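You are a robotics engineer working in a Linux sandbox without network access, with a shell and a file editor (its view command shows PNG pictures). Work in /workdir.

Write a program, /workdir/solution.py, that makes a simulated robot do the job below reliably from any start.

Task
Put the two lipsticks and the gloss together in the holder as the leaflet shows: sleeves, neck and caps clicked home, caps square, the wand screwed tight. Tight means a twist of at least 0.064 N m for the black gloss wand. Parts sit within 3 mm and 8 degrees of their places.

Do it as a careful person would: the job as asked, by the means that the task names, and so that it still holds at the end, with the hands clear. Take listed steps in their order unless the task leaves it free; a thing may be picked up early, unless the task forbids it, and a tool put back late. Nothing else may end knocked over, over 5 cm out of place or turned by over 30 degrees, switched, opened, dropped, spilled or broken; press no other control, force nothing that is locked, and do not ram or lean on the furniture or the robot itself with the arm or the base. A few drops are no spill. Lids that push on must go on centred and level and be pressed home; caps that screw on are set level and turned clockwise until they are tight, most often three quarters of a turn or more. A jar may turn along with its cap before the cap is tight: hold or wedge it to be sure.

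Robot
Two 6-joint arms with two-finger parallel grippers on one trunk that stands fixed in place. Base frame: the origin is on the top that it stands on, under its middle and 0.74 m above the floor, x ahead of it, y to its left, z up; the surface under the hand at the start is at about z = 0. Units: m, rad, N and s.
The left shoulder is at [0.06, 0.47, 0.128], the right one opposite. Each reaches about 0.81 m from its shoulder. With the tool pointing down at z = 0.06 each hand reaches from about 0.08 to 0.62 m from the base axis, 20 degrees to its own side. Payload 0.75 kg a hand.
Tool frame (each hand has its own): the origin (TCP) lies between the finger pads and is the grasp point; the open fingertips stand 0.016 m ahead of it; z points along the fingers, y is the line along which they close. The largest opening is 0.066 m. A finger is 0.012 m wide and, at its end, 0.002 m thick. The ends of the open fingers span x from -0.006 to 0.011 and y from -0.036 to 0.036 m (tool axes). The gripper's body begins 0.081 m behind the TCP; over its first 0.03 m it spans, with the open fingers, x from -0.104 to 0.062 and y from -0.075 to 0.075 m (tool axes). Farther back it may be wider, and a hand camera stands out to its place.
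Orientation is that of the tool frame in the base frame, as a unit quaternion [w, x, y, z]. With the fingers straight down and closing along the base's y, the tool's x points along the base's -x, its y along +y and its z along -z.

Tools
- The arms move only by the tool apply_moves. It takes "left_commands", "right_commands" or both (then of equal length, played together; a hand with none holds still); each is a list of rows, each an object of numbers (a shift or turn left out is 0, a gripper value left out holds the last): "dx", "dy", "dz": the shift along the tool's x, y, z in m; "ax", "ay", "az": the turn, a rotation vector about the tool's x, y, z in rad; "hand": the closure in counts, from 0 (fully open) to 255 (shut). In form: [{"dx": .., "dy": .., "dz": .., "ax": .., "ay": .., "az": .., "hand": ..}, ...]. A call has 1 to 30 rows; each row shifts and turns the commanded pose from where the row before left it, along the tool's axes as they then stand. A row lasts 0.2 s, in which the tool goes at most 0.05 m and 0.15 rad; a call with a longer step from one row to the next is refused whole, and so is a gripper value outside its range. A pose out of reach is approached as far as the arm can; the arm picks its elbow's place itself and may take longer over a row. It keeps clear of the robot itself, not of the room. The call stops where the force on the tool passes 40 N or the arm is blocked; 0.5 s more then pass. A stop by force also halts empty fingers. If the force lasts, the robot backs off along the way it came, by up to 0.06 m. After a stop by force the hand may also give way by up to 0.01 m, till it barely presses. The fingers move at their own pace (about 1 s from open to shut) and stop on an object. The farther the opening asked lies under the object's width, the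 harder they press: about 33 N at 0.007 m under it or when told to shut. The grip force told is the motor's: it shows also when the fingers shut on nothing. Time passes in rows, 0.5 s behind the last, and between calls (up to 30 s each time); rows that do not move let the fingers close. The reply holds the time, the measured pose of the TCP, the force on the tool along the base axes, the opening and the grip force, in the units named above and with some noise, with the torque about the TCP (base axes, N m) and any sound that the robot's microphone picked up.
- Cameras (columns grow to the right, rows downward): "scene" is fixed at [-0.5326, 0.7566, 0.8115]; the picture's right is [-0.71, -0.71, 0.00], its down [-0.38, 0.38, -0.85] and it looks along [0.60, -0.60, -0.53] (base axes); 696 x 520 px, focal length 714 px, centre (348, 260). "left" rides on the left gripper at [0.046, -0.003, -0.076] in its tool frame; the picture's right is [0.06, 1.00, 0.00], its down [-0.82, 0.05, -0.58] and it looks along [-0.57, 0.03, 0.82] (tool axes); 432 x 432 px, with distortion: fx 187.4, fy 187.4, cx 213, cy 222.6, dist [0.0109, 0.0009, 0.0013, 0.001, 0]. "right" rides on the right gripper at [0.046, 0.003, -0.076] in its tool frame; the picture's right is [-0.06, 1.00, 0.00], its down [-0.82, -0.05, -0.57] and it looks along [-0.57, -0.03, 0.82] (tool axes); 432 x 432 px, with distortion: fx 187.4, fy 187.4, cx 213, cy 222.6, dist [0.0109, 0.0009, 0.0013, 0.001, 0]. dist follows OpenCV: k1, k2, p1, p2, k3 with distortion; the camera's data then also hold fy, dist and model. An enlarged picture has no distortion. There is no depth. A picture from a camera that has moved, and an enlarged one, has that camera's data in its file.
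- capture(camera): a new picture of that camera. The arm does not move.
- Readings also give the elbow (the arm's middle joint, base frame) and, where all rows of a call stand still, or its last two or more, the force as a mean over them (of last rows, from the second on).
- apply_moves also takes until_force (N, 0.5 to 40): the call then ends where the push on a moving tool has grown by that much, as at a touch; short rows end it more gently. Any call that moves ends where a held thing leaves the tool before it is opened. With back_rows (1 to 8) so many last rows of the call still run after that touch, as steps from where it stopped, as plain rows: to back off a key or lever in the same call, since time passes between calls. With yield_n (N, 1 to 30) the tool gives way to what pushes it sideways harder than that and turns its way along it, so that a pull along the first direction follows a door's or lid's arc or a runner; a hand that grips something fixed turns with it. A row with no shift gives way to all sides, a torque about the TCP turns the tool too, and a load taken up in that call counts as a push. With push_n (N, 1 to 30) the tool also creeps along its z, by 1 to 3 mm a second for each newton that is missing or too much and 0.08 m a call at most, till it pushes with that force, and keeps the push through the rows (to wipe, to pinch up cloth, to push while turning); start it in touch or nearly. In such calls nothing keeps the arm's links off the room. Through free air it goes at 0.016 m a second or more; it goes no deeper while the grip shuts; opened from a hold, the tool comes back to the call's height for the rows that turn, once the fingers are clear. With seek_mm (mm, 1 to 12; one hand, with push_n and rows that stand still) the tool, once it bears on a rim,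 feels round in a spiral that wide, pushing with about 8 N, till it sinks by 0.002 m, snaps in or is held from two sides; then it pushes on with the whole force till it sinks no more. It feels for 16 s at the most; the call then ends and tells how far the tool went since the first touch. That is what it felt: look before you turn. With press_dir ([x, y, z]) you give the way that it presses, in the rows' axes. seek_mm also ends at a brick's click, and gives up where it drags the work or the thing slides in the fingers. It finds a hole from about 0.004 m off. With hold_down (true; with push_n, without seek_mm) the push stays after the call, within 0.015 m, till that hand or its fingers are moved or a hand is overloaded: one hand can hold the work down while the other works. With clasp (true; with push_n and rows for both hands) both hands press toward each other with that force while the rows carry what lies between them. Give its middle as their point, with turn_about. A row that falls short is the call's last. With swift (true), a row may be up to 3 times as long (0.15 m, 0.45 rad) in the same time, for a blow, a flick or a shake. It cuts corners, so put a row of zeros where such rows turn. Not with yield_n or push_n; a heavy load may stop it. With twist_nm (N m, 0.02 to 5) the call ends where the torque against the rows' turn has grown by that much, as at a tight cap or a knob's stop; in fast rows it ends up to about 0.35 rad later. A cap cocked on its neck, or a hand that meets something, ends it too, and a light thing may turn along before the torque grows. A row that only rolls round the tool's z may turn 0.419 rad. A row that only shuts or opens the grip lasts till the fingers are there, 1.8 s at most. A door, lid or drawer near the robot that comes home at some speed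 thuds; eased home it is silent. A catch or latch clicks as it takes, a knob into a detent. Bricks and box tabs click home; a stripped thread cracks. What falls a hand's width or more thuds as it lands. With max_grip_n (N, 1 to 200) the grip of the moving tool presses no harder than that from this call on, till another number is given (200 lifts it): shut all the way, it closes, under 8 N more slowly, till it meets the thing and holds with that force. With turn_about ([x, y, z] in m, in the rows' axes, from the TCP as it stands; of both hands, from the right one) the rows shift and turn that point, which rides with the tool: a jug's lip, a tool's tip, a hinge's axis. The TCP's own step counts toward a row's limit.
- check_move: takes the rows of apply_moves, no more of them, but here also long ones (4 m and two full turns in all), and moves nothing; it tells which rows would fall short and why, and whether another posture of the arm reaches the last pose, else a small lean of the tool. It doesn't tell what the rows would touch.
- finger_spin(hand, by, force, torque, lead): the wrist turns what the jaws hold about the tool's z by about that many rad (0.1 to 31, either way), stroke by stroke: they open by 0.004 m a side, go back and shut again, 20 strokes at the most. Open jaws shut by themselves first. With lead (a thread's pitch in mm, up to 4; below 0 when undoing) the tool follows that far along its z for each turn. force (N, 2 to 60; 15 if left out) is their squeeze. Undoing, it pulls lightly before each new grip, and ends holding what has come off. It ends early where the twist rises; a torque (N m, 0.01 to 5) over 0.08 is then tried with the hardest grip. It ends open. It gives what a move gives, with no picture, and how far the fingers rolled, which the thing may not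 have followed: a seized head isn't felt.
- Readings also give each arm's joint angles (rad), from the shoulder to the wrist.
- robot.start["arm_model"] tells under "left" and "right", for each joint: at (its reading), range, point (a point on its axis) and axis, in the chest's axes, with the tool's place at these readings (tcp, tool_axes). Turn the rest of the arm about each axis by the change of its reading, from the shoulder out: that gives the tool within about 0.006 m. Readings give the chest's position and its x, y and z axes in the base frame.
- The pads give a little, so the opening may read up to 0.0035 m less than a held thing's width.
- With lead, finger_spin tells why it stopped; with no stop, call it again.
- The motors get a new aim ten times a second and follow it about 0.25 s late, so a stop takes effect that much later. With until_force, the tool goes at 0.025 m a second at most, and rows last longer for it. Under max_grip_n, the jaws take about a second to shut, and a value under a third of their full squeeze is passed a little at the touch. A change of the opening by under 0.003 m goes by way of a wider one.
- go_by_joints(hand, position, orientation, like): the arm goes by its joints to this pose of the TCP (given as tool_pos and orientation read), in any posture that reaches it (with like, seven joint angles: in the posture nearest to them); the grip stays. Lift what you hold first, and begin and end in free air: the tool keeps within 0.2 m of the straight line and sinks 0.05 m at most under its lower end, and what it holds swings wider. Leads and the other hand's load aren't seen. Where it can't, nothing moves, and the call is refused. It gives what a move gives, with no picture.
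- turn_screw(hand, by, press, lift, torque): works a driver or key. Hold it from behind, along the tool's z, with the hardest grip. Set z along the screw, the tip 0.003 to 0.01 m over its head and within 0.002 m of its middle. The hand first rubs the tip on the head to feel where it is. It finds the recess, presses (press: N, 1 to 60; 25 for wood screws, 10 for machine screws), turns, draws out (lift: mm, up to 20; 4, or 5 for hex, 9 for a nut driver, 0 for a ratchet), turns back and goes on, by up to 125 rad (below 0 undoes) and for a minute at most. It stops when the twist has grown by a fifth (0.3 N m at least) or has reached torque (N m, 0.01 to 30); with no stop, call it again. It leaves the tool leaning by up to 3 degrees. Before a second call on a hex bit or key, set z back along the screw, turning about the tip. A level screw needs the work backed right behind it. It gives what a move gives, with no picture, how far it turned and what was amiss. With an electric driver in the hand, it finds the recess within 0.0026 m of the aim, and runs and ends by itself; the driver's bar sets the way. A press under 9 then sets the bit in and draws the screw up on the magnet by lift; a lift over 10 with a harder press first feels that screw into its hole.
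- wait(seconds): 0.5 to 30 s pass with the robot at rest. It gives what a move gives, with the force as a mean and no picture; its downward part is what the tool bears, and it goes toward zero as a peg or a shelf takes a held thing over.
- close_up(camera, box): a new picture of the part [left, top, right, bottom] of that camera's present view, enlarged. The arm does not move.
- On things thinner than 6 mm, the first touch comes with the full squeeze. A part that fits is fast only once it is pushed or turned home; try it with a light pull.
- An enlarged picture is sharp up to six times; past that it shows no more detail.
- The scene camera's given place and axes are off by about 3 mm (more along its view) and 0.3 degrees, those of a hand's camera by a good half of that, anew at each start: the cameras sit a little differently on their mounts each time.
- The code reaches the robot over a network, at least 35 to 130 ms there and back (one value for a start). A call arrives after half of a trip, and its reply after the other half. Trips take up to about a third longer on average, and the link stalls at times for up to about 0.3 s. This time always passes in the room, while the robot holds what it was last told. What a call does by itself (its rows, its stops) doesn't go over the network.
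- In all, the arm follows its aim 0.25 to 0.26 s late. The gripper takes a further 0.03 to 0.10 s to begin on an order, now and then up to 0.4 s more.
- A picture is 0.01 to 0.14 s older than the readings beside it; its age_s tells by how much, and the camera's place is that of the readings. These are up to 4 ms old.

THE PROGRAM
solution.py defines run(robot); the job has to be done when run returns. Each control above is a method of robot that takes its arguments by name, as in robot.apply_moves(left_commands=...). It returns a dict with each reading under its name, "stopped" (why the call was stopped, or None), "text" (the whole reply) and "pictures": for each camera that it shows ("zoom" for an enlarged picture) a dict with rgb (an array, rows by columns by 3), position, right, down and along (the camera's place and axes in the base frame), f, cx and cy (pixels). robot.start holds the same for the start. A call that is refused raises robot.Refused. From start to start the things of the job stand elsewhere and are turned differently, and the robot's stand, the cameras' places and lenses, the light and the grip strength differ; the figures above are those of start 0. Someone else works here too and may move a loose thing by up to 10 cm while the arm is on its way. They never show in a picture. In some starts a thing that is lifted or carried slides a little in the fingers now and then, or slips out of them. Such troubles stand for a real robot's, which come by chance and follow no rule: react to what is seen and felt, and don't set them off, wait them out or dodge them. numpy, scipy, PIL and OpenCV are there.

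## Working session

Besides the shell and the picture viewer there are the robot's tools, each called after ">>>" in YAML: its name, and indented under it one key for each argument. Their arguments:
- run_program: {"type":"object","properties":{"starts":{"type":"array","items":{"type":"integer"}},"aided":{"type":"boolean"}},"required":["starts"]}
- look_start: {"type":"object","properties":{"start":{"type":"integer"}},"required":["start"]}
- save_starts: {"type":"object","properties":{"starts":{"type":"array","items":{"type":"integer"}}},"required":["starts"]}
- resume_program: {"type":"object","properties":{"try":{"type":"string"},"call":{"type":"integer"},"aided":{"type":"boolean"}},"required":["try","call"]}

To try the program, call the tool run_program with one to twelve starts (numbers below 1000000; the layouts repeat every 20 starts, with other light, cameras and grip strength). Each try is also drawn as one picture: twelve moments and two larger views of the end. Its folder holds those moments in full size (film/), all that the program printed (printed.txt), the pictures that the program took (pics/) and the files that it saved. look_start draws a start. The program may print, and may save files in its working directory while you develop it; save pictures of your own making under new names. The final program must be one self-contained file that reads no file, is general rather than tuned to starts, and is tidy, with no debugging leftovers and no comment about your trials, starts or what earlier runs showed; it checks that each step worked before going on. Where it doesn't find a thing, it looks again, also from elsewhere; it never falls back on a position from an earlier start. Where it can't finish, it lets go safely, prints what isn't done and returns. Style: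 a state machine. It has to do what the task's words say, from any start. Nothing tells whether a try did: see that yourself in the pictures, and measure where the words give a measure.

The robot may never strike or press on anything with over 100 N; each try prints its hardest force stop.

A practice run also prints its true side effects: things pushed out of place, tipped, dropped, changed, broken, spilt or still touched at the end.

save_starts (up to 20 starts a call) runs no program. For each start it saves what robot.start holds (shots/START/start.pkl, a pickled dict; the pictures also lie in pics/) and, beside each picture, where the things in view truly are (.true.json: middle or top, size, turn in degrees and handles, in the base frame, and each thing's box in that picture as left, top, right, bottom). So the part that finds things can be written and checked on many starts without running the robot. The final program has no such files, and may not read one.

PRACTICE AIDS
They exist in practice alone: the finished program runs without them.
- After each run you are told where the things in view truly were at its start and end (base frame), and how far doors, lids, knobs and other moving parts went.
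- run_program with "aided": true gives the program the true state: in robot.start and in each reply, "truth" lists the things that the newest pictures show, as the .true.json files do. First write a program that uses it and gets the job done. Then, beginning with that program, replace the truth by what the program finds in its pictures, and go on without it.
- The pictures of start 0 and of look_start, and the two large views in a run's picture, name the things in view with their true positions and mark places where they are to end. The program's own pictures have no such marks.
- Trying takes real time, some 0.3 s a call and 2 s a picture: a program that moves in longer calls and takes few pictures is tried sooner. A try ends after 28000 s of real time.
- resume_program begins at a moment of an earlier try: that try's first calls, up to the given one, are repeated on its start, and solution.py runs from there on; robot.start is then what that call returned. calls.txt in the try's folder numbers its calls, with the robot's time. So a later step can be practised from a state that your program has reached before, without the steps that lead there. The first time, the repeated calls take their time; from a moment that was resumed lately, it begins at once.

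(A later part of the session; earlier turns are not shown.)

```bash
cd /workdir; cat src/f_scene.py src/g_finding.py
```

```text
# ---------------------------------------------------------------------------- the scene

CELL = 3 * MM
POSTS = [(0, 0, 0.052, 0.11), (0, 0, 0.025, 0.6),  # the robot's trunk and shoulders: x, y, radius and height
         *((0.06, y, radius, height) for y in (0.47, -0.47) for radius, height in ((0.105, 0.01), (0.072, 0.2)))]
CLUTTER_HEIGHT = 35 * MM
COLOURLESS = ("plain", "black")
SEATS = {  # in mm: the height of a part's foot in its seat, and how far it goes down to get there
    CASE: (18, 12), TUBE: (18, 12), SLEEVE: (24, 18), BULLET: (52, 20), CAP: (42, 46), NECK: (76, 8), WAND: (38, 60)}
CLICKING = (SLEEVE, CAP, NECK)
WAND_STAND = pose(np.array([80, -215, 16]) * MM)


@dataclass(eq=False)
class Part:
    name: str
    solid: Solid
    colour: str
    pocket: int  # counted from the holder's middle toward its left
    pose: np.ndarray = None  # of its foot, None while it is held or lost
    views: list = field(default_factory=list)  # those that show it at this pose
    rival: np.ndarray = None  # a pose with the ends changed over that the views allow as well
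    socket: np.ndarray = None  # the pose of the socket that it stands in, if any

    @property
    def middle(self):
        return carry(self.pose, self.solid.middle)

    @property
    def hull(self):
        return carry(self.pose, self.solid.hull)

    @property
    def depth(self):
        """How far it goes into or over what is under it."""
        return SEATS[self.solid][1] * MM

    @property
    def showing(self):
        """What shows of it in its socket."""
        return self.solid if self.solid is CAP else self.solid.above(self.depth)

    def put(self, T, socket=None):
        self.pose, self.views, self.rival, self.socket = T, [], None, socket


def leaflet_parts():
    """The parts, in the leaflet's order."""
    return [Part("garnet case", CASE, "garnet", 1), Part("petal case", CASE, "petal", 0),
            Part("gloss tube", TUBE, "coral", -1),
            Part("gold sleeve", SLEEVE, "gold", 1), Part("silver sleeve", SLEEVE, "plain", 0),
            Part("garnet bullet", BULLET, "garnet", 1), Part("petal bullet", BULLET, "petal", 0),
            Part("garnet cap", CAP, "garnet", 1), Part("petal cap", CAP, "petal", 0),
            Part("wiper neck", NECK, "plain", -1), Part("gloss wand", WAND, "black", -1)]


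def box_clearance(box, points):
    T, half = box
    gap = np.abs(carry(inverse(T), points)) - half
    return np.linalg.norm(np.maximum(gap, 0), axis=-1) + np.minimum(gap.max(-1), 0)


def post_clearance(points):
    return np.min([np.maximum(np.hypot(points[..., 0] - x, points[..., 1] - y) - radius, points[..., 2] - height)
                   for x, y, radius, height in POSTS], 0)


class Scene:
    """The fixed things on the table and the parts' last known places."""

    def __init__(self, calibration, parts):
        self.calibration, self.parts = calibration, parts
        self.leaflet = None
        self.clutter = np.zeros(2), np.ones((1, 1))

    @property
    def blocks(self):
        board, holder = self.calibration.board, self.calibration.holder
        return [(board @ T, half) for T, half in [BOARD_SLAB, *BOARD_BLOCKS]] + [(holder @ HOLDER_BLOCK[0], HOLDER_BLOCK[1])]

    def floor(self, points):
        """The height of the table, the board or a block under points."""
        level = np.zeros(points.shape[:-1])
        for T, half in self.blocks:
            over = (np.abs(carry(inverse(T), points)[..., :2]) < half[:2]).all(-1)
            level[over] = 2 * half[2]
        return level

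    def leaflet_clearance(self, points):
        x, y, z = np.moveaxis(carry(inverse(self.leaflet), points), -1, 0)
        before = (LEAFLET_LEAN * z - x) / np.hypot(1, LEAFLET_LEAN)
        return np.maximum(np.maximum(before, np.abs(y) - LEAFLET_WIDTH / 2), z - LEAFLET_HEIGHT)

    def clutter_gap(self, points):
        """How far points lie, seen from above, from the large things beside the board."""
        corner, gaps = self.clutter
        return sample(gaps, (points[..., 1::-1] - corner[::-1]) / CELL)

    def others(self, part=None):
        return [other for other in self.parts if other is not part and other.pose is not None]

    def clearance(self, points, skip=None, floor=True):
        """How far points lie from all things but the skipped part; the clutter is soft and never quite in the way."""
        gaps = [self.leaflet_clearance(points), post_clearance(points)]
        gaps += [box_clearance(box, points) for box in self.blocks[not floor:]] + [points[..., 2]] * floor
        gaps += [part.solid.clearance(carry(inverse(part.pose), points)) for part in self.others(skip)]
        gaps += [np.maximum(self.clutter_gap(points), points[..., 2] - CLUTTER_HEIGHT).clip(2 * MM)]
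        return np.min(gaps, 0)

    def seat(self, part):
        return self.calibration.holder @ pose((0, part.pocket * POCKET_PITCH * MM, SEATS[part.solid][0] * MM))

    def vacant(self, part, T):
        """Whether the part can have that pose without lying in another thing."""
        core = carry(T, part.solid.core)
        return min(self.leaflet_clearance(core).min(), post_clearance(core * (1, 1, 0)).min()) > 0 and all(
            other.solid.clearance(carry(inverse(other.pose), core)).min() > 0
            and part.solid.clearance(carry(inverse(T) @ other.pose, other.solid.core)).min() > 0
            for other in self.others(part))

    def lookalikes(self, view, colour):
        """The pixels of fixed things that share a part's colour."""
        mask = np.zeros(view.hidden.shape, np.uint8)
        view.cover(mask, carry(self.leaflet, [z * LEAFLET_SLOPE + (0, y, 0) for z in np.linspace(0, LEAFLET_HEIGHT, 6)
                                              for y in np.linspace(-0.5, 0.5, 9) * LEAFLET_WIDTH]))
        for x, y, radius, height in POSTS if colour in COLOURLESS else []:
            view.cover(mask, np.vstack([radius * compass(12) + (x, y, z) for z in (0, min(height, 0.12))]))
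        labels = self.calibration.holder @ HOLDER_LABELS[0], HOLDER_LABELS[1]
        for T, half in self.blocks[1:] if colour == "plain" else [labels]:
            view.cover(mask, carry(T, BOX_CORNERS * half))
        return cv2.dilate(mask, np.ones((5, 5), np.uint8))

    def rested(self, solid, poses):
        """The poses moved up or down till the solid lies on what is under it."""
        points = carry_each(poses, solid.hull)
        poses = poses.copy()
        poses[:, 2, 3] += (self.floor(points) - points[..., 2]).max(1)
        return poses

    def find_leaflet(self, views):
        """Places the leaflet by the border between its paper and the table."""
        board = self.calibration.board
        border = LEAFLET.rows[:, :3]
        inward = 3 * MM * np.where(LEAFLET.rows[:, 3:4] == 0, LEAFLET_SLOPE, -np.sign(border) * (0, 1, 0))

        def contrast(place):
            T = board @ flat_pose(*place)
            total = 0
            for view in views:
                inside, outside = view.project(carry(T, [border + inward, border - inward]))
                paper = sample(view.colours["plain"], inside) * sample(view.colours["ground"], outside)
                total += (paper * view.shows(inside)).sum()
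            return total

        place = (0.15, 0, 0)
        for xs, ys, yaws in ((np.arange(-0.03, 0.12, 0.003), [0], np.arange(-6, 7, 1.5) * DEG),
                             ([0], np.arange(-0.2, 0.2, 0.004), [0])):
            along = about_z(place[2])[:2, :2]
            place = max((place + np.r_[along @ (x, y), yaw] for x in xs for y in ys for yaw in yaws), key=contrast)
        start = board @ flat_pose(*place)
        x, _, _ = adjust(lambda poses, reach: [Match(v, LEAFLET, T, reach) for v, T in zip(views, poses)],
                         lambda x: [inverse(v.pose) @ start @ flat_pose(*x) for v in views],
                         np.zeros(3), about_zero(5 * MM, 5 * MM, 2 * DEG), (6, 4, 3))
        self.leaflet = start @ flat_pose(*x)


# ---------------------------------------------------------------------------- finding parts

LEVELS = np.arange(5, 75, 6) * MM
LEAST_LIKENESS = {"plain": 0.1, "black": 0.2, "gold": 0.2, "petal": 0.25, "garnet": 0.25, "coral": 0.25}
SURE_MARGIN = 12
SPREAD = np.r_[[1.5 * MM] * 3, 3 * DEG, 3 * DEG, 6 * DEG]


def likeness(solid, colour, poses, views):
    """How well each pose explains the views' edges and colours, in mm of edge, and the length of edge seen."""
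    total, length = np.zeros(len(poses)), np.zeros(len(poses))
    for view in views:
        seen = inverse(view.pose) @ poses
        points, tangents, weights, outer = solid.outline(-np.einsum("nij,ni->nj", seen[:, :3, :3], seen[:, :3, 3]))
        points, tangents = carry_each(seen, points), tangents @ seen[:, :3, :3].transpose(0, 2, 1)
        pixels, core = view.pixels(points), view.pixels(carry_each(seen, solid.core))
        x, y = np.moveaxis(unit(tangents[..., :2] - points[..., :2] / points[..., 2:] * tangents[..., 2:]), 2, 0)
        grain = sample(view.grain, pixels)
        edge = grain[..., 0] * (y * y - x * x) - 2 * grain[..., 1] * x * y
        across = np.stack([-y, x], 2)
        across *= np.sign((across * (pixels - core.mean(1, keepdims=True))).sum(2, keepdims=True))
        across *= 1.5 + 0.8 * MM * view.focal / np.maximum(points[..., 2:], 0.03)
        tint = view.colours[colour]
        border = sample(tint, pixels - across) - sample(tint, pixels + across)
        filling = sample(tint, core).mean(1, keepdims=True)
        weights = weights * view.shows(pixels) / MM
        total += (weights * (edge - 0.3 + outer * (0.4 * border + 0.5 * filling - 0.15))).sum(1)
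        length += weights.sum(1)
    return total, length


def moved(solid, poses, steps):
    """The poses shifted, and turned about the solid's middle, along the base axes."""
    turns = Rotation.from_rotvec(steps[:, 3:]).as_matrix() @ poses[:, :3, :3]
    return pose(carry_each(poses, solid.middle[None])[:, 0] + steps[:, :3] - turns @ solid.middle, turns)


def climb(solid, colour, poses, views, spread, settle=None):
    """A random search for the likeliest pose near some poses: its likeness per mm of edge, and the pose."""
    random = np.random.default_rng(0)
    for scale in (1, 1, 0.7, 0.5, 0.3, 0.2):
        best = poses[np.argsort(-likeness(solid, colour, poses, views)[0])[:8]]
        steps = random.normal(size=(120, 6)) * scale * spread
        steps[:len(best)] = 0
        poses = moved(solid, np.resize(best, (120, 4, 4)), steps)
        poses = settle(solid, poses) if settle else poses
    total, length = likeness(solid, colour, poses, views)
    k = total.argmax()
    return total[k] / (length[k] + 60), poses[k]


def fit(solid, T, views, doubts, start=None):
    """The pose near T whose edges lie on those in the views; the fit begins at start."""
    start = T if start is None else start
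    step = np.r_[carry(start, solid.middle) - carry(T, solid.middle), turn_vector(start[:3, :3] @ T[:3, :3].T)]

    def place(x):
        return moved(solid, T[None], x[None])[0]

    step, _, _ = adjust(lambda poses, reach: [Match(view, solid, P, reach) for view, P in zip(views, poses)],
                        lambda x: [inverse(view.pose) @ place(x) for view in views],
                        step, about_zero(*doubts), (5, 4, 3), noise=1.5)
    return place(step)


def facing(views, point, count=8):
    """The views that show a point largest."""
    showing = [view for view in views if view.shows(view.project(point), -20)]
    return sorted(showing, key=lambda view: np.linalg.norm(view.pose[:3, 3] - point) / view.focal)[:count]


def at_rest(solid, T):
    """The pose turned onto the nearest way of resting on a level face, and the angle that this takes."""
    up = T[2, :3]
    tilt = solid.rests[np.abs(solid.rests - np.arccos(np.clip(up[2], -1, 1))).argmin()]
    side = np.arctan2(up[1], up[0])
    side -= wrapped(side, np.pi / 2) * solid.square
    level = T[:3, :3] @ about_z(side) @ about_y(tilt) @ UP
    angle = angle_between(level, UP)
    return moved(solid, T[None], np.r_[0, 0, 0, angle * unit(np.cross(level, UP))][None])[0], angle


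def reversals(solid, T):
    """The pose, and the others in which the solid fills about the same space."""
    turns = [np.eye(3), about_y(np.pi)]
    if solid.square and solid.length < 1.2 * solid.width:
        turns += [about_z(k * np.pi / 2) @ about_y(np.pi / 2) for k in range(4)]
    if solid.slant:
        turns = [R @ about_z(k * np.pi / 4) for R in turns for k in range(8)]
    return np.array([T @ pose(solid.middle - R @ solid.middle, R) for R in turns])


def levelled(scene, solid, T):
    """A loose solid's pose, set level if it nearly is, and the doubts about it."""
    level, angle = at_rest(solid, T)
    if angle > 8 * DEG:
        return T, np.r_[[2 * MM] * 3, [4 * DEG] * 3]
    return scene.rested(solid, level[None])[0], np.r_[2 * MM, 2 * MM, 0.3 * MM, 0.5 * DEG, 0.5 * DEG, 6 * DEG]


def place_part(scene, part, T, views):
    """Sets a loose part's pose from a rough one and the views of it, telling its ends apart where they allow."""
    solid = part.solid
    T, doubts = levelled(scene, solid, T)
    options = reversals(solid, T)
    scores = np.where(options[:, 2, 2] < -0.9, -SURE_MARGIN, 0.0)
    for k, option in enumerate(scene.rested(solid, options)):
        options[k] = fit(solid, option, views, doubts)
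        for view in views:
            own = fit(solid, options[k], [view], np.r_[[0.7 * MM] * 3, [DEG] * 3])
            scores[k] += likeness(solid, part.colour, own[None], [view])[0][0]
    best = scores.argmax()
    rivals = np.where(options[:, :3, 2] @ options[best, :3, 2] < 0.7, scores, -np.inf)
    part.pose, part.views = options[best], views
    part.margin = scores[best] - rivals.max()
    part.rival = options[rivals.argmax()] if part.margin < SURE_MARGIN else None


def in_socket(part, socket, views):
    """The likeness and the pose of a part that stands in a socket or on its mouth."""
    solid, spins = part.showing, HEADINGS[::2] if part.solid.slant else [0]
    poses = np.array([socket @ pose(z * UP, about_z(spin)) for z in np.arange(-4 * MM, part.depth + MM, MM) for spin in spins])
    score, T = climb(solid, part.colour, poses, views, SPREAD * (0.2, 0.2, 0.4, 0.1, 0.1, 0.5))
    upright = pose((*socket[:2, 3], T[2, 3]), about_z(np.arctan2(T[1, 0], T[0, 0])))
    return score, fit(solid, upright, views, np.r_[0.4 * MM, 0.4 * MM, 4 * MM, 0.4 * DEG, 0.4 * DEG, 5 * DEG], T)


def refind(scene, part, view):
    """Corrects a part's pose by a view from near; false if the view does not show it about there."""
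    if part.socket is None:
        score, T = climb(part.solid, part.colour, part.pose[None], [view], SPREAD, scene.rested)
        level, doubts = levelled(scene, part.solid, between(part.pose, T, 0.5))
        T = fit(part.solid, level, [view], doubts, T)
    else:
        score, T = in_socket(part, part.socket, [view])
    shift = np.linalg.norm((carry(T, part.solid.middle) - part.middle)[:2])
    part.pose, part.score = T, score
    return score > LEAST_LIKENESS[part.colour] and shift < 5 * MM


def seen_hold(part, hold, view, camera_in_tool):
    """The part's pose in the tool frame as a view of it between the pads shows it."""
    view = copy.copy(view)
    view.pose = camera_in_tool
    doubts = np.r_[1.5 * MM, 0.2 * MM, 1.0 * MM, 0.5 * DEG, 3 * DEG, 0.5 * DEG]
    kept = fit(part.solid, hold, [view], doubts)
    tilts = np.outer(np.arange(-40, 41, 2) * DEG, (0, 1, 0))
    swung = np.array([pose(PAD, turn(tilt)) @ pose(-PAD) @ hold for tilt in tilts])
    _, slid = climb(part.solid, part.colour, swung, [view], np.r_[2 * MM, 0, 3 * MM, 0, 2 * DEG, 0])
    slid = fit(part.solid, slid, [view], doubts * (2, 1, 4, 1, 2, 1))
    scores, lengths = likeness(part.solid, part.colour, np.array([kept, slid]), [view])
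    part.holds = kept, slid, scores, lengths
    return slid if scores[1] > scores[0] + 0.15 * lengths[0] else kept


def peaks(values, places, spacing, least, count):
    """The places of the highest local maxima."""
    top = (values == ndimage.maximum_filter(values, spacing)) & (values > least)
    return places[top][np.argsort(-values[top])[:count]]


class Search:
    """Looks for lost parts in a set of views, within a box on the table."""

    def __init__(self, scene, views, low, high):
        self.scene, self.views = scene, views
        self.grid = np.stack(np.meshgrid(np.arange(low[0], high[0], CELL), np.arange(low[1], high[1], CELL), LEVELS,
                                         indexing="ij"), -1)
        self.pixels = [view.project(self.grid).astype(np.float32) for view in views]
        self.shown = [view.shows(pixels) for view, pixels in zip(views, self.pixels)]
        self.free = (self.grid[..., 2] > scene.floor(self.grid) + 2 * MM) & (scene.leaflet_clearance(self.grid) > 0)
        for part in scene.others():
            self.free &= part.solid.clearance(carry(inverse(part.pose), self.grid)) > 3 * MM
        self.volumes = {}

    def volume(self, colour):
        """For each cell, the share of the views that show that colour there."""
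        if colour not in self.volumes:
            votes, voters = 0, 0.5
            for view, pixels, shown in zip(self.views, self.pixels, self.shown):
                fixed = self.scene.lookalikes(view, colour)
                view.colours[colour][fixed > 0] = 0
                votes += shown * sample(view.colours[colour], pixels)
                voters += shown * (1 - 0.75 * sample(fixed, pixels))
            self.volumes[colour] = self.free * votes / voters
        return self.volumes[colour]

    def colour_spots(self, colour):
        """The places where a colour gathers, the likeliest first."""
        columns = ndimage.gaussian_filter(self.volume(colour), (1, 1, 0.5)).max(2)
        return peaks(ndimage.white_tophat(columns, 13), self.grid[:, :, 0], 7, 0.12, 10)

    def ring_spots(self, solid):
        """The places where a ring shows at the height of a standing solid's top."""
        low, high = self.grid[0, 0, 0], self.grid[-1, -1, 0]
        tops = np.stack(np.meshgrid(np.arange(low[0], high[0], MM), np.arange(low[1], high[1], MM), [0.0]), -1)[:, :, 0]
        tops[..., 2] = np.minimum(self.scene.floor(tops), BOARD_TOP) + solid.length
        votes, voters = 0, 0.5
        for view in self.views:
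            pixels = view.project(tops)
            shown = view.shows(pixels)[..., None]
            votes, voters = votes + shown * grain_of(sample(view.image, pixels), 0.7), voters + shown
        x, y = np.meshgrid(np.arange(-10, 11), np.arange(-10, 11))
        band = np.exp(-(np.hypot(x, y) - solid.sections[-1, 2] / 2 / MM + 0.5) ** 2)
        rings = sum(cv2.filter2D((votes / voters)[..., k], -1, wave(2 * np.arctan2(y, x)) * band / band.sum())
                    for k, wave in enumerate((np.cos, np.sin)))
        return peaks(rings, tops, 15, 0.15, 5)

    def poses_over(self, part, spot):
        """Poses in which the part covers a spot and much of its colour, standing, leaning or lying."""
        solid, count = part.solid, 6000
        random = np.random.default_rng(0)
        tilts = random.choice([0, 0, 0, 28, 68, 90, 90, 90, 90, 110, 180], count) * DEG
        turns = about_z(random.uniform(0, 2 * np.pi, count)) @ about_y(tilts)
        pins = solid.core[random.integers(len(solid.core), size=count)]
        places = spot - (turns @ pins[..., None])[..., 0] + random.normal(size=(count, 3)) * 2 * MM
        poses = self.scene.rested(solid, pose(places, turns))
        cells = (carry_each(poses, solid.core) - self.grid[0, 0, 0]) / (CELL, CELL, LEVELS[1] - LEVELS[0])
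        filling = ndimage.map_coordinates(self.volume(part.colour), np.moveaxis(cells, 2, 0), order=1).mean(1)
        return poses[np.argsort(-filling)[:400]]

    def candidates(self, part):
        """The poses that the part may have, each after its likeness."""
        starts = [self.poses_over(part, spot) for spot in self.colour_spots(part.colour)]
        if not part.solid.square:
            starts += [pose(top - part.solid.length * UP)[None] for top in self.ring_spots(part.solid)]
        return [climb(part.solid, part.colour, poses, facing(self.views, carry(poses[0], part.solid.middle)),
                      SPREAD, self.scene.rested) for poses in starts]

    def oddness(self, part, T):
        """What to take off the likeness of a pose on a block or on clutter, which can mimic a part."""
        core = carry(T, part.solid.core)
        on_clutter = part.colour in COLOURLESS and self.scene.clutter_gap(core).mean() < 6 * MM
        return 0.2 * (self.scene.floor(core).mean() > 2 * BOARD_TOP) + 0.25 * on_clutter

    def map_clutter(self):
        """Notes the large things beside the board: the cloth and the robot's own feet."""
        large = ndimage.grey_opening(ndimage.median_filter(self.volume("plain")[:, :, 0], 3), 9) > 0.35
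        large[0, 0] = True
        gaps = ndimage.distance_transform_edt(~large) - ndimage.distance_transform_edt(large)
        self.scene.clutter = self.grid[0, 0, 0, :2], gaps * CELL

    def locate(self, parts):
        """Gives each of the parts the likeliest pose that no other part takes up; the first may be in its seat."""
        found = [(score - self.oddness(part, T), T, part, None) for part in parts for score, T in self.candidates(part)]
        for part in parts[:1]:
            seat = self.scene.seat(part)
            found.append((*in_socket(part, seat, facing(self.views, carry(seat, part.solid.middle))), part, seat))
        self.found = found
        for score, T, part, socket in sorted(found, key=lambda candidate: -candidate[0]):
            if part.pose is None and score > LEAST_LIKENESS[part.colour]:
                part.score = score
                if socket is not None:
                    part.put(T, socket)
                elif self.scene.vacant(part, T):
                    place_part(self.scene, part, T, facing(self.views, carry(T, part.solid.middle), 6))
```

```bash
cd /workdir; cat src/h_planning.py; cat dev/trace.py; cat dev/lib.py dev/sheet.py; ls runs/024_start202 runs/024_start202/pics | head -20
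```

```text
# ---------------------------------------------------------------------------- planning

PAD = np.array([3.6, 0, 13]) * MM
GRIP_HEIGHTS = {CASE: (18, 15, 12), TUBE: (55, 45, 33, 20), SLEEVE: (41, 34, 24, 14), BULLET: (25.5, 22, 16, 10),
                CAP: (40, 36, 25, 14), NECK: (18.5, 10), WAND: (73, 71)}  # mm: from the top end, then from the side
END_TILTS = np.arange(-30, 31, 10) * DEG
SIDE_TILTS = np.outer((1, -1), (35, 45, 55, 65, 75, 90, 105, 115, 125, 135, 145)).ravel() * DEG
HEADINGS = np.arange(0, 360, 15) * DEG
FINGER_GAPS = {6 * MM: 0, 3 * MM: 0.5}  # room beside a part, and what speaks against it
DETOUR = 4  # the cost of putting a part down on the way
HOVER = 18 * MM
TRAVEL_LEVEL = 90 * MM
SCREW_GRIP = 86 * MM  # the height of the TCP on the wand
BODY_SLABS = [  # two opposite corners of each, in mm
    ((-30, -75, -68), (33, 75, -68)), ((-30, -75, -95), (33, 75, -95)), ((33, -22, -68), (62, 22, -84)),
    ((-45, -24, -100), (-103, 24, -93)), ((-112, -24, -110), (-95, 24, -150)), ((62, -22, -111), (30, 22, -140)),
    ((-32, -32, -170), (32, 32, -170)), ((-32, -32, -220), (32, 32, -220))]


def outline_points(corners, step):
    """Points along a closed polygon, at most that far apart."""
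    return np.vstack([np.linspace(a, b, int(np.linalg.norm(b - a) / step) + 1, endpoint=False)
                      for a, b in zip(corners, np.roll(corners, 1, 0))])


def hand_points(opening, step=9 * MM):
    """Points all over the hand, in the tool frame."""
    finger = np.vstack([outline_points(finger_section(back, opening), step * (1 + back / 60))
                        for back in (0, 5, 11, 19, 29, 42, 58, 74)])
    body = [outline_points(np.array([a, (a[0], b[1], a[2]), b, (b[0], a[1], b[2])]) * MM, 2 * step) for a, b in BODY_SLABS]
    return np.vstack([finger, finger * (1, -1, 1), *body])


HAND_HULL = hand_points(20 * MM, step=1)


def hold_at(height, tilt, shift=0.0):
    """A part's pose in the tool frame when the pads have it at that height on its axis."""
    R = tool_axes(0, tilt)
    return inverse(pose((shift, 0, height) - R @ PAD, R))


def holds(solid):
    """The ways to hold a solid, each after what speaks against it."""
    end, *sides = np.array(GRIP_HEIGHTS[solid]) * MM
    found = [(0.0, hold_at(end, tilt)) for tilt in END_TILTS]
    bites = {5 * MM: 0.2, (-2 if solid.square else 2.5) * MM: 1.0}
    for (k, height), tilt, bite in itertools.product(enumerate(sides), SIDE_TILTS, bites):
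        centred = 3 * MM * abs(np.sin(tilt)) + 5 * MM * abs(np.cos(tilt))
        found.append((0.2 * k + bites[bite], hold_at(height, tilt, np.sign(tilt) * (bite - centred))))
    return found


def held_width(solid, hold):
    height = carry(inverse(hold), PAD)[2]
    bottoms, tops, widths = solid.sections.T
    return widths[(bottoms < height + 2.5 * MM) & (tops > height - 2.5 * MM)].max(initial=widths.min())


def unspun(hold):
    """The hold with the part turned about its axis till its y lies along the tool's."""
    return hold @ pose(R=about_z(np.arctan2(-hold[1, 0], hold[1, 1])))


def spun_like(solid, T, model):
    """The pose turned about the solid's axis toward the model, as far as the solid's symmetry allows."""
    M = T[:3, :3].T @ model[:3, :3]
    spin = np.arctan2(M[1, 0] - M[0, 1], M[0, 0] + M[1, 1])
    return T @ pose(R=about_z(spin - solid.square * wrapped(spin, np.pi / 2)))


def squared(solid, hold):
    """The hold once the pads have centred the part and laid it flat between them."""
    pinch = carry(inverse(hold), PAD)[2] * UP
    axis = unit(hold[:3, 2] * (1, 0, 1))
    flat = pose(R=np.stack([np.cross((0, 1, 0), axis), (0, 1, 0), axis], 1))
    R = spun_like(solid, flat, hold)[:3, :3]
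    return pose(carry(hold, pinch) * (1, 0, 1) - R @ pinch, R)


def backed_off(tools, rise):
    """Poses that much higher, reached without moving along the line on which the fingers close."""
    way = UP - tools[..., 2:3, 1] * tools[..., :3, 1]
    return pose(tools[..., :3, 3] + np.asarray(rise)[..., None] * way / np.maximum(way[..., 2:], 0.3), tools[..., :3, :3])


def strain(arm, tools):
    """What each pose asks of the arm; infinite beyond its joints' ranges, under the table and by the other arm."""
    q = arm.linkage.joints(tools)
    room = np.minimum(q - JOINT_LOW, JOINT_HIGH - q)
    cost = (np.clip(1 - room / 0.3, 0, None) ** 2).sum(1) + 0.4 * q[:, 3] ** 2 + 0.03 * q[:, 5] ** 2
    lowest = (tools[:, 2, :3] @ HAND_HULL.T).min(1) + tools[:, 2, 3]
    return np.where((room.min(1) > 0.08) & (lowest > 0) & (arm.side * tools[:, 1, 3] > -0.2), cost, np.inf)


@dataclass
class Move:
    """A pose at which a hand closes, opens or looks."""
    cost: float = np.inf
    arm: Arm = None
    tool: np.ndarray = None
    opening: float = FULL_OPENING
    rise: float = 0.0  # how far above it the hand arrives

    @property
    def hover(self):
        return backed_off(self.tool, self.rise)


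class Choice:
    """Poses that would serve one purpose, with what they cost before the things around them are counted."""

    def __init__(self, arm, tools, costs, opening, rises=0.0):
        self.arm, self.tools, self.opening = arm, tools, opening
        self.rises = np.broadcast_to(rises, len(tools))
        self.costs = costs + strain(arm, tools)
        usable = np.isfinite(self.costs)
        self.costs[usable] += 0.5 * strain(arm, backed_off(tools[usable], self.rises[usable]))
        self.least = self.costs.min()

    def best(self, scene, limit=np.inf, skip=None):
        points = hand_points(self.opening)
        wanted = np.clip(4.8 * MM - 0.11 * points[:, 2], 0, 12 * MM)
        order, move = np.argsort(self.costs), Move()
        for batch in np.array_split(order, len(order) // 24 + 1):
            batch = batch[self.costs[batch] < min(limit, move.cost)]
            if not len(batch):
                break
            room = np.min([scene.clearance(carry_each(backed_off(self.tools[batch], rise), points), skip) / wanted
                           for rise in (0, HOVER)], (0, 2))
            costs = np.where(room > 0.15, self.costs[batch] + 4 * np.clip(1 - room, 0, None) ** 2, np.inf)
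            if costs.min() < move.cost:
                k = batch[costs.argmin()]
                move = Move(costs.min(), self.arm, self.tools[k], self.opening, self.rises[k])
        return move


def cheapest(moves):
    return min(moves, key=lambda move: move.cost, default=Move())


class Planner:
    """Finds how one part gets nearer to its seat: straight in, or stood up or laid down on a free spot first."""

    def __init__(self, scene, arms, part):
        self.scene, self.arms, self.part = scene, arms, part
        self.yaws = np.arange(0, 360, 90 if part.solid.square else 10) * DEG
        self.seats = scene.seat(part) @ pose(R=about_z(self.yaws))
        self.stops, self.stop_costs = self.stopovers()

    def free_spots(self):
        """The roomiest level place in each patch of the work area, and its room."""
        x, y = np.meshgrid(np.arange(-20, 12) * 0.01, np.arange(-36, 36) * 0.01, indexing="ij")
        places = carry(self.scene.calibration.board, np.stack([x, y, 0 * x], -1))
        places = places.reshape(4, 8, 8, 9, 3).transpose(0, 2, 1, 3, 4).reshape(32, 72, 3)
        places[..., 2] = self.scene.floor(places)
        reach = self.part.solid.length / 2 + 8 * MM
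        level = np.ptp(self.scene.floor(places[:, :, None] + reach * compass(8)), axis=2) < MM
        room = level * self.scene.clearance(places + 12 * MM * UP, self.part, floor=False)
        best = np.arange(32), room.argmax(1)
        roomy = room[best] > reach + 10 * MM
        return places[best][roomy], room[best][roomy]

    def stopovers(self):
        """The poses in which the part can be left on the way, and what the rest of the way then costs."""
        solid = self.part.solid
        spots, room = self.free_spots()
        end = hold_at(GRIP_HEIGHTS[solid][0] * MM, 0)
        stops, costs = [], []
        for tilt in (0, 90 * DEG, -90 * DEG)[solid is WAND:]:
            turns = np.tile(about_z(HEADINGS) @ about_y(tilt), (len(spots), 1, 1))
            poses = self.scene.rested(solid, pose(np.repeat(spots, len(HEADINGS), 0) - turns @ solid.middle, turns))
            if tilt:
                grips = [pose(R=about_z(yaw)) @ inverse(hold_at(GRIP_HEIGHTS[solid][1] * MM, lean * DEG))
                         for yaw in (0, np.pi) for lean in (55, -35)]
                onward = DETOUR + np.min([strain(arm, poses @ grip) for arm in self.arms for grip in grips], 0).clip(0, DETOUR)
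            else:
                onward = np.min([Choice(arm, self.seats @ inverse(end), 0, 0, self.seat_rise).least
                                 + strain(arm, backed_off(poses @ pose(R=about_z(yaw)) @ inverse(end), 2 * HOVER))
                                 for arm in self.arms for yaw in np.arange(4) * np.pi / 2], 0).clip(0, 1.5 * DETOUR)
            stops.append(poses)
            costs.append(DETOUR + onward + np.repeat((25 * MM / room) ** 2 * 2, len(HEADINGS)))
        return np.vstack(stops), np.concatenate(costs)

    @property
    def seat_rise(self):
        return self.part.depth + HOVER * 2 / 3

    def placings(self, arm, hold):
        """The choice of seating a part that is held so, and that of putting it down."""
        opening = held_width(self.part.solid, hold) + 8 * MM
        grip = inverse(unspun(hold))
        lean = np.arccos(np.clip(-hold[2, 2], -1, 1))
        return (Choice(arm, self.seats @ grip, (lean / (20 * DEG)) ** 2, opening, self.seat_rise),
                Choice(arm, self.stops @ grip, self.stop_costs, opening, HOVER))

    def pickings(self, arm, hold, cost):
        """The choices of closing on the part where it lies so as to hold it so."""
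        solid = self.part.solid
        top = self.part.hull[:, 2].max()
        for (gap, tightness), skew in itertools.product(FINGER_GAPS.items(), (0, 12, 24) if solid.square else (0,)):
            yaws = np.r_[self.yaws + skew * DEG, self.yaws - skew * DEG] if skew else self.yaws
            tools = self.part.pose @ pose(R=about_z(yaws)) @ inverse(hold)
            opening = held_width(solid, hold) * (np.cos(skew * DEG) + np.sin(skew * DEG)) + 2 * gap
            tips = carry_each(tools, np.vstack([finger_section(0, opening) * (1, side, 1) for side in (1, -1)]))
            costs = cost + tightness + (skew / 12) ** 2 + 4 * tools[:, 2, 1] ** 2
            yield Choice(arm, tools, costs, opening, top + HOVER - tips[..., 2].min(1))

    def pick(self):
        """The grasp that begins the cheapest way on."""
        options = []
        for arm, (cost, hold) in itertools.product(self.arms, holds(self.part.solid)):
            pickings = [choice for choice in self.pickings(arm, hold, cost) if np.isfinite(choice.least)]
            if pickings:
                placings = self.placings(arm, hold)
                options.append((min(c.least for c in pickings), min(c.least for c in placings), pickings, placings))
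        best, lowest = Move(), np.inf
        for pick_bound, place_bound, pickings, placings in sorted(options, key=lambda option: option[0] + option[1]):
            if pick_bound + place_bound >= lowest:
                break
            move = cheapest(choice.best(self.scene, lowest - place_bound) for choice in pickings)
            if move.cost + place_bound < lowest:
                onward = cheapest(choice.best(self.scene, lowest - move.cost, self.part) for choice in placings)
                if move.cost + onward.cost < lowest:
                    best, lowest = move, move.cost + onward.cost
                    self.onward = onward
        return best

    def place(self, arm, hold):
        """Where to take a part that is held so, and whether that is its seat."""
        seating, stop = (choice.best(self.scene, skip=self.part) for choice in self.placings(arm, hold))
        return cheapest((seating, stop)), seating.cost < stop.cost


def screwing_grasp(scene, arms, part):
    """A grasp from straight above, with the wrist's axis on the part's and room for the wrist to roll."""
    tools = pose(carry(part.pose, SCREW_GRIP * UP), tool_axes(HEADINGS))
    return cheapest(Choice(arm, tools, (arm.linkage.sense * arm.linkage.joints(tools)[:, 5] + 1.2) ** 2,
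                           part.solid.width + 10 * MM, 2 * HOVER).best(scene) for arm in arms)


def viewpoint(scene, arms, part, side):
    """A pose from which a hand's camera sees a part from near and from about that side."""
    heading, tilt, reach = (a.ravel() for a in np.meshgrid(HEADINGS, np.arange(-40, 61, 10) * DEG, (0.12, 0.15, 0.19)))
    turns = tool_axes(heading, tilt)
    sight = -turns[:, :, 2]
    rays = part.middle + sight[:, None] * np.arange(0.015, 0.12, 0.005)[:, None]
    costs = (np.arccos(np.clip(sight @ side, -1, 1)) / (25 * DEG)) ** 2 + reach / 0.04
    costs += 4 * (scene.clearance(rays, part).min(1) < 3 * MM)
    return cheapest(Choice(arm, pose(part.middle + reach[:, None] * sight - turns @ arm.mount[:3, 3], turns),
                           costs, arm.opening).best(scene) for arm in arms)


def stretch(scene, arm, start, end, points):
    """Joint readings from start to end, raised at the shoulder till the points pass clear; and the least room."""
    raising = np.array([0, -1.0, 0, 0, 0, 0])
    lifts = np.arange(0, 0.7, 0.035)
    straight = np.linspace(start, end, int(np.abs((end - start) * (3, 3, 2, 1, 1, 0.7)).max() / 0.15) + 2)
    tools = arm.linkage.tool(straight[:, None] + lifts[:, None] * raising + arm.offsets)
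    swept = carry_each(tools.reshape(-1, 4, 4), points)
    room = np.minimum(scene.clearance(swept) - 15 * MM, swept[..., 2] - TRAVEL_LEVEL).min(1).reshape(len(straight), -1)
    needed = ndimage.maximum_filter1d(np.minimum(room, 0).argmax(1), 3)
    needed = np.minimum(np.maximum.accumulate(needed), np.maximum.accumulate(needed[::-1])[::-1])
    return straight + lifts[needed, None] * raising, room[np.arange(len(straight)), needed].min()


def route(scene, arm, goal, load=()):
    """Joint readings that take the hand and its load up, across and down to a pose."""
    points = np.vstack([hand_points(arm.opening, 30 * MM), np.reshape(load, (-1, 3))])
    end, ready = arm.joints(goal), arm.joints(pose((0.27, 0.4 * arm.linkage.shoulder[1], 0.16), tool_axes(0)))
    across, room = stretch(scene, arm, arm.q, end, points)
    if room < -8 * MM:
        legs, rooms = zip(stretch(scene, arm, arm.q, ready, points), stretch(scene, arm, ready, end, points))
        across = np.vstack(legs) if min(rooms) > room else across
    return [*arm.eased([arm.q, across[0]]), *arm.eased(across), *arm.eased([across[-1], end])]


# ---- dev harness
import pickle, time, traceback, sys
np.set_printoptions(precision=1, suppress=True, linewidth=220)
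class Tap:
    def __init__(s, robot):
        s.robot, s.start, s.Refused, s.calls, s.truth, s.fresh = robot, robot.start, robot.Refused, [], {}, set()
        s.note(robot.start); s.t = 0
    def note(s, r):
        if r.get("truth"):
            s.fresh = {t["name"] for t in r["truth"]}
            for t in r["truth"]: s.truth[t["name"]] = t
    def __getattr__(s, name):
        def call(**kw):
            try: r = getattr(s.robot, name)(**kw)
            except s.Refused as e:
                s.calls.append((name, kw, str(e))); log("   REFUSED", name, e); raise
            s.note(r); s.t = r.get("time_s", s.t)
            s.calls.append((name, kw, dict(r, pictures={k: dict(p, rgb=None) for k, p in (r.get("pictures") or {}).items()})))
            if r.get("stopped") or r.get("heard"): log("   #%d" % len(s.calls), name, "stopped:", r.get("stopped"), "heard:", r.get("heard"))
            return r
        return call
LOGF = []
def log(*a):
    if not LOGF: LOGF.append(open("trace.txt", "w"))
    print(*a, file=LOGF[0], flush=True)
def truth_of(job, part):
    tap = job.robot
    ts = [t for n, t in tap.truth.items() if all(w in n for w in part.name.split())]
    b = tap.truth.get("green work board")
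    if not ts or not b: return None
    M = job.calibration.board @ inverse(flat_pose(*b["centre"][:2], (b["yaw"] + 90) * DEG))
    return dict(ts[0], centre=carry(M, ts[0]["centre"]), fresh=ts[0]["name"] in tap.fresh)
def versus(job, part, T):
    if T is None: s = "NONE"
    else:
        c = carry(T, part.solid.length / 2 * UP); s = f"{c / MM} tilt {np.arccos(np.clip(T[2, 2], -1, 1)) / DEG:.0f}"
    t = truth_of(job, part)
    if t:
        s += f" | true tilt {t['tilt']}" + ("" if t["fresh"] else " (old)")
        if T is None: s += f" at {t['centre'] / MM}"
        else:
            d = (c - t["centre"]) / MM; s += f" err {d}" + (" <<<" if np.linalg.norm(d) > 2.5 and t["fresh"] else "")
            if part.solid.square and t["tilt"] < 10: s += f" yaw err {wrapped(np.arctan2(T[1, 0], T[0, 0]) - t['yaw'] * DEG, np.pi / 2) / DEG:.0f} true {wrapped(t['yaw'], 90)}"
    return s
def descr(m):
    if m is None or m.arm is None: return "NO MOVE"
    R = m.tool[:3, :3]; hd = np.arctan2(-R[0, 1], R[1, 1]); tilt = np.arcsin(np.clip(R[:, 2] @ about_z(hd)[:, 0], -1, 1))
    return f"{m.arm.name} c{m.cost:.1f} pad {carry(m.tool, PAD) / MM} hd {hd / DEG:.0f} tilt {tilt / DEG:.0f} roll {np.arcsin(R[2, 1]) / DEG:.0f} op {m.opening / MM:.0f}"
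def hdiff(a, b): return f"d{(a[:3, 3] - b[:3, 3]) / MM} r{turn_vector(a[:3, :3] @ b[:3, :3].T) / DEG}"
JOB = []
def wrap_state(name):
    f = getattr(Job, name)
    def g(job):
        part = job.todo[0] if job.todo else None; t0 = time.process_time(); old = job.hold
        log(f"[{len(job.robot.calls)} t{job.robot.t:.0f}] {name} {part.name if part else ''}")
        nxt = f(job)
        if name == "survey":
            for p in job.todo: log("    ", p.name, versus(job, p, p.pose), "score %.2f margin %.0f" % (getattr(p, "score", 0), getattr(p, "margin", 0)), "rival" * (p.rival is not None), "socket" * (p.socket is not None))
            log("     leaflet", (inverse(job.calibration.board) @ job.scene.leaflet)[:3, 3] / MM, "board", job.calibration.x[:6] * 1000, "cpu %.0f" % (time.process_time() - t0))
        if name == "choose" and nxt == job.approach: log("     pick", descr(job.move))
        if name == "inspect": log("    ", versus(job, part, part.pose), "margin %.0f" % part.margin)
        if name == "grasp": log("     width %.1f" % (job.arm.opening / MM))
        if name == "bring" and job.hold is not None:
            kept, slid, scores, lengths = part.holds
            log("     to", descr(job.move), "| kept", hdiff(kept, old), "slid", hdiff(slid, old), scores, lengths)
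            log("     held", versus(job, part, job.arm.tool @ job.hold))
        return nxt
    g.__name__ = name
    setattr(Job, name, g)
for _n in "orient survey choose inspect approach grasp bring set_down insert check screw advance withdraw recover finish".split():
    if hasattr(Job, _n): wrap_state(_n)
_refind = refind
def refind(scene, part, view):
    before = part.middle; ok = _refind(scene, part, view)
    log("     refind", ok, "score %.2f" % part.score, "shift", (part.middle - before) / MM, versus(JOB[0], part, part.pose), "agree", np.array(view.agreement) * 100)
    return ok
_follow = Arm.follow
def follow(arm, path, learn=True):
    _follow(arm, path, learn)
    caller = sys._getframe(1)
    if caller.f_code.co_name == "lower":
        job = JOB[0]; goal = caller.f_locals["goal"]
        log("        ", (arm.tool @ job.hold - goal @ job.hold)[:3, 3] / MM, arm.reply[arm.name + "_ft_force"])
    elif caller.f_code.co_name in ("settle", "move", "travel"):
        goal = caller.f_locals["goal"]
        log("       ", caller.f_code.co_name, len(path), (carry(arm.tool, PAD) - carry(goal, PAD)) / MM, turn_vector(arm.tool[:3, :3] @ goal[:3, :3].T) / DEG)
Arm.follow = follow
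_press = Arm.press
def press(arm, point, force):
    _press(arm, point, force); job = JOB[0]
    log("         press", (arm.tool @ job.hold - job.move.tool @ job.hold)[:3, 3] / MM, arm.reply[arm.name + "_ft_force"])
Arm.press = press
_spin = Arm.spin
def spin(arm, *a):
    r = _spin(arm, *a); log("     spin", r, "q6 %.1f" % arm.q[5], [l for l in arm.reply["text"].split("\n") if l.startswith(("strokes", "heard"))])
    return r
Arm.spin = spin
def run(robot):
    tap = Tap(robot); job = Job(tap); JOB.append(job)
    try: job.run()
    except Exception:
        log(traceback.format_exc()); print(traceback.format_exc()[-700:])
    for p in job.scene.parts:
        t = truth_of(job, p)
        if t: log("END", p.name, (t["centre"] - carry(job.scene.seat(p), p.solid.length / 2 * UP)) / MM, t["tilt"], t["yaw"])
    log("calls", len(tap.calls), "cpu", time.process_time())
    if type(robot).__name__ != "Replay": pickle.dump(dict(start=robot.start, calls=tap.calls), open("calls.pkl", "wb"))
import glob,pickle,sys,time
for f in sorted(glob.glob('/workdir/src/[a-z]_*.py')): exec(compile(open(f).read(),f,'exec'))
from sheet import sheet
np.set_printoptions(precision=3,suppress=True,linewidth=200)
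class FakeRobot:
    def __init__(s,start): s.start=start
def dots(view,shape,T,im=None,col=(255,255,0),scale=2):
    if im is None: im=cv2.resize(view.rgb,None,fx=scale,fy=scale,interpolation=cv2.INTER_CUBIC)
    P=shape.edges(inverse(T)[:3,3],False)[0]; Q=carry(T,P)
    for u in view.pixels(Q[Q[:,2]>0.02]):
        if abs(u).max()<2000: cv2.circle(im,tuple(((u+.5)*scale-.5).round().astype(int)),1,col,-1)
    return im
import sys,pickle,numpy as np,cv2
def sheet(ims,cols,size,labels=None,path='/tmp/a.png'):
    rows=(len(ims)+cols-1)//cols
    W,H=(size,size) if np.isscalar(size) else size
    out=np.zeros((rows*H,cols*W,3),np.uint8)
    for i,im in enumerate(ims):
        t=cv2.resize(np.ascontiguousarray(im),(W,H),interpolation=cv2.INTER_AREA if im.shape[1]>W else cv2.INTER_CUBIC)
        if labels: cv2.putText(t,str(labels[i]),(2,12),0,0.42,(255,255,0),1)
        out[i//cols*H:(i//cols+1)*H,i%cols*W:(i%cols+1)*W]=t
    cv2.imwrite(path,out[...,::-1])
runs/024_start202:
calls.txt
film
film.png
pics
printed.txt
solution.py
trace.txt

runs/024_start202/pics:
000_left.json
000_left.png
000_right.json
000_right.png
000_scene.json
000_scene.png
004_zoom.json
004_zoom.png
005_zoom.json
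005_zoom.png
```

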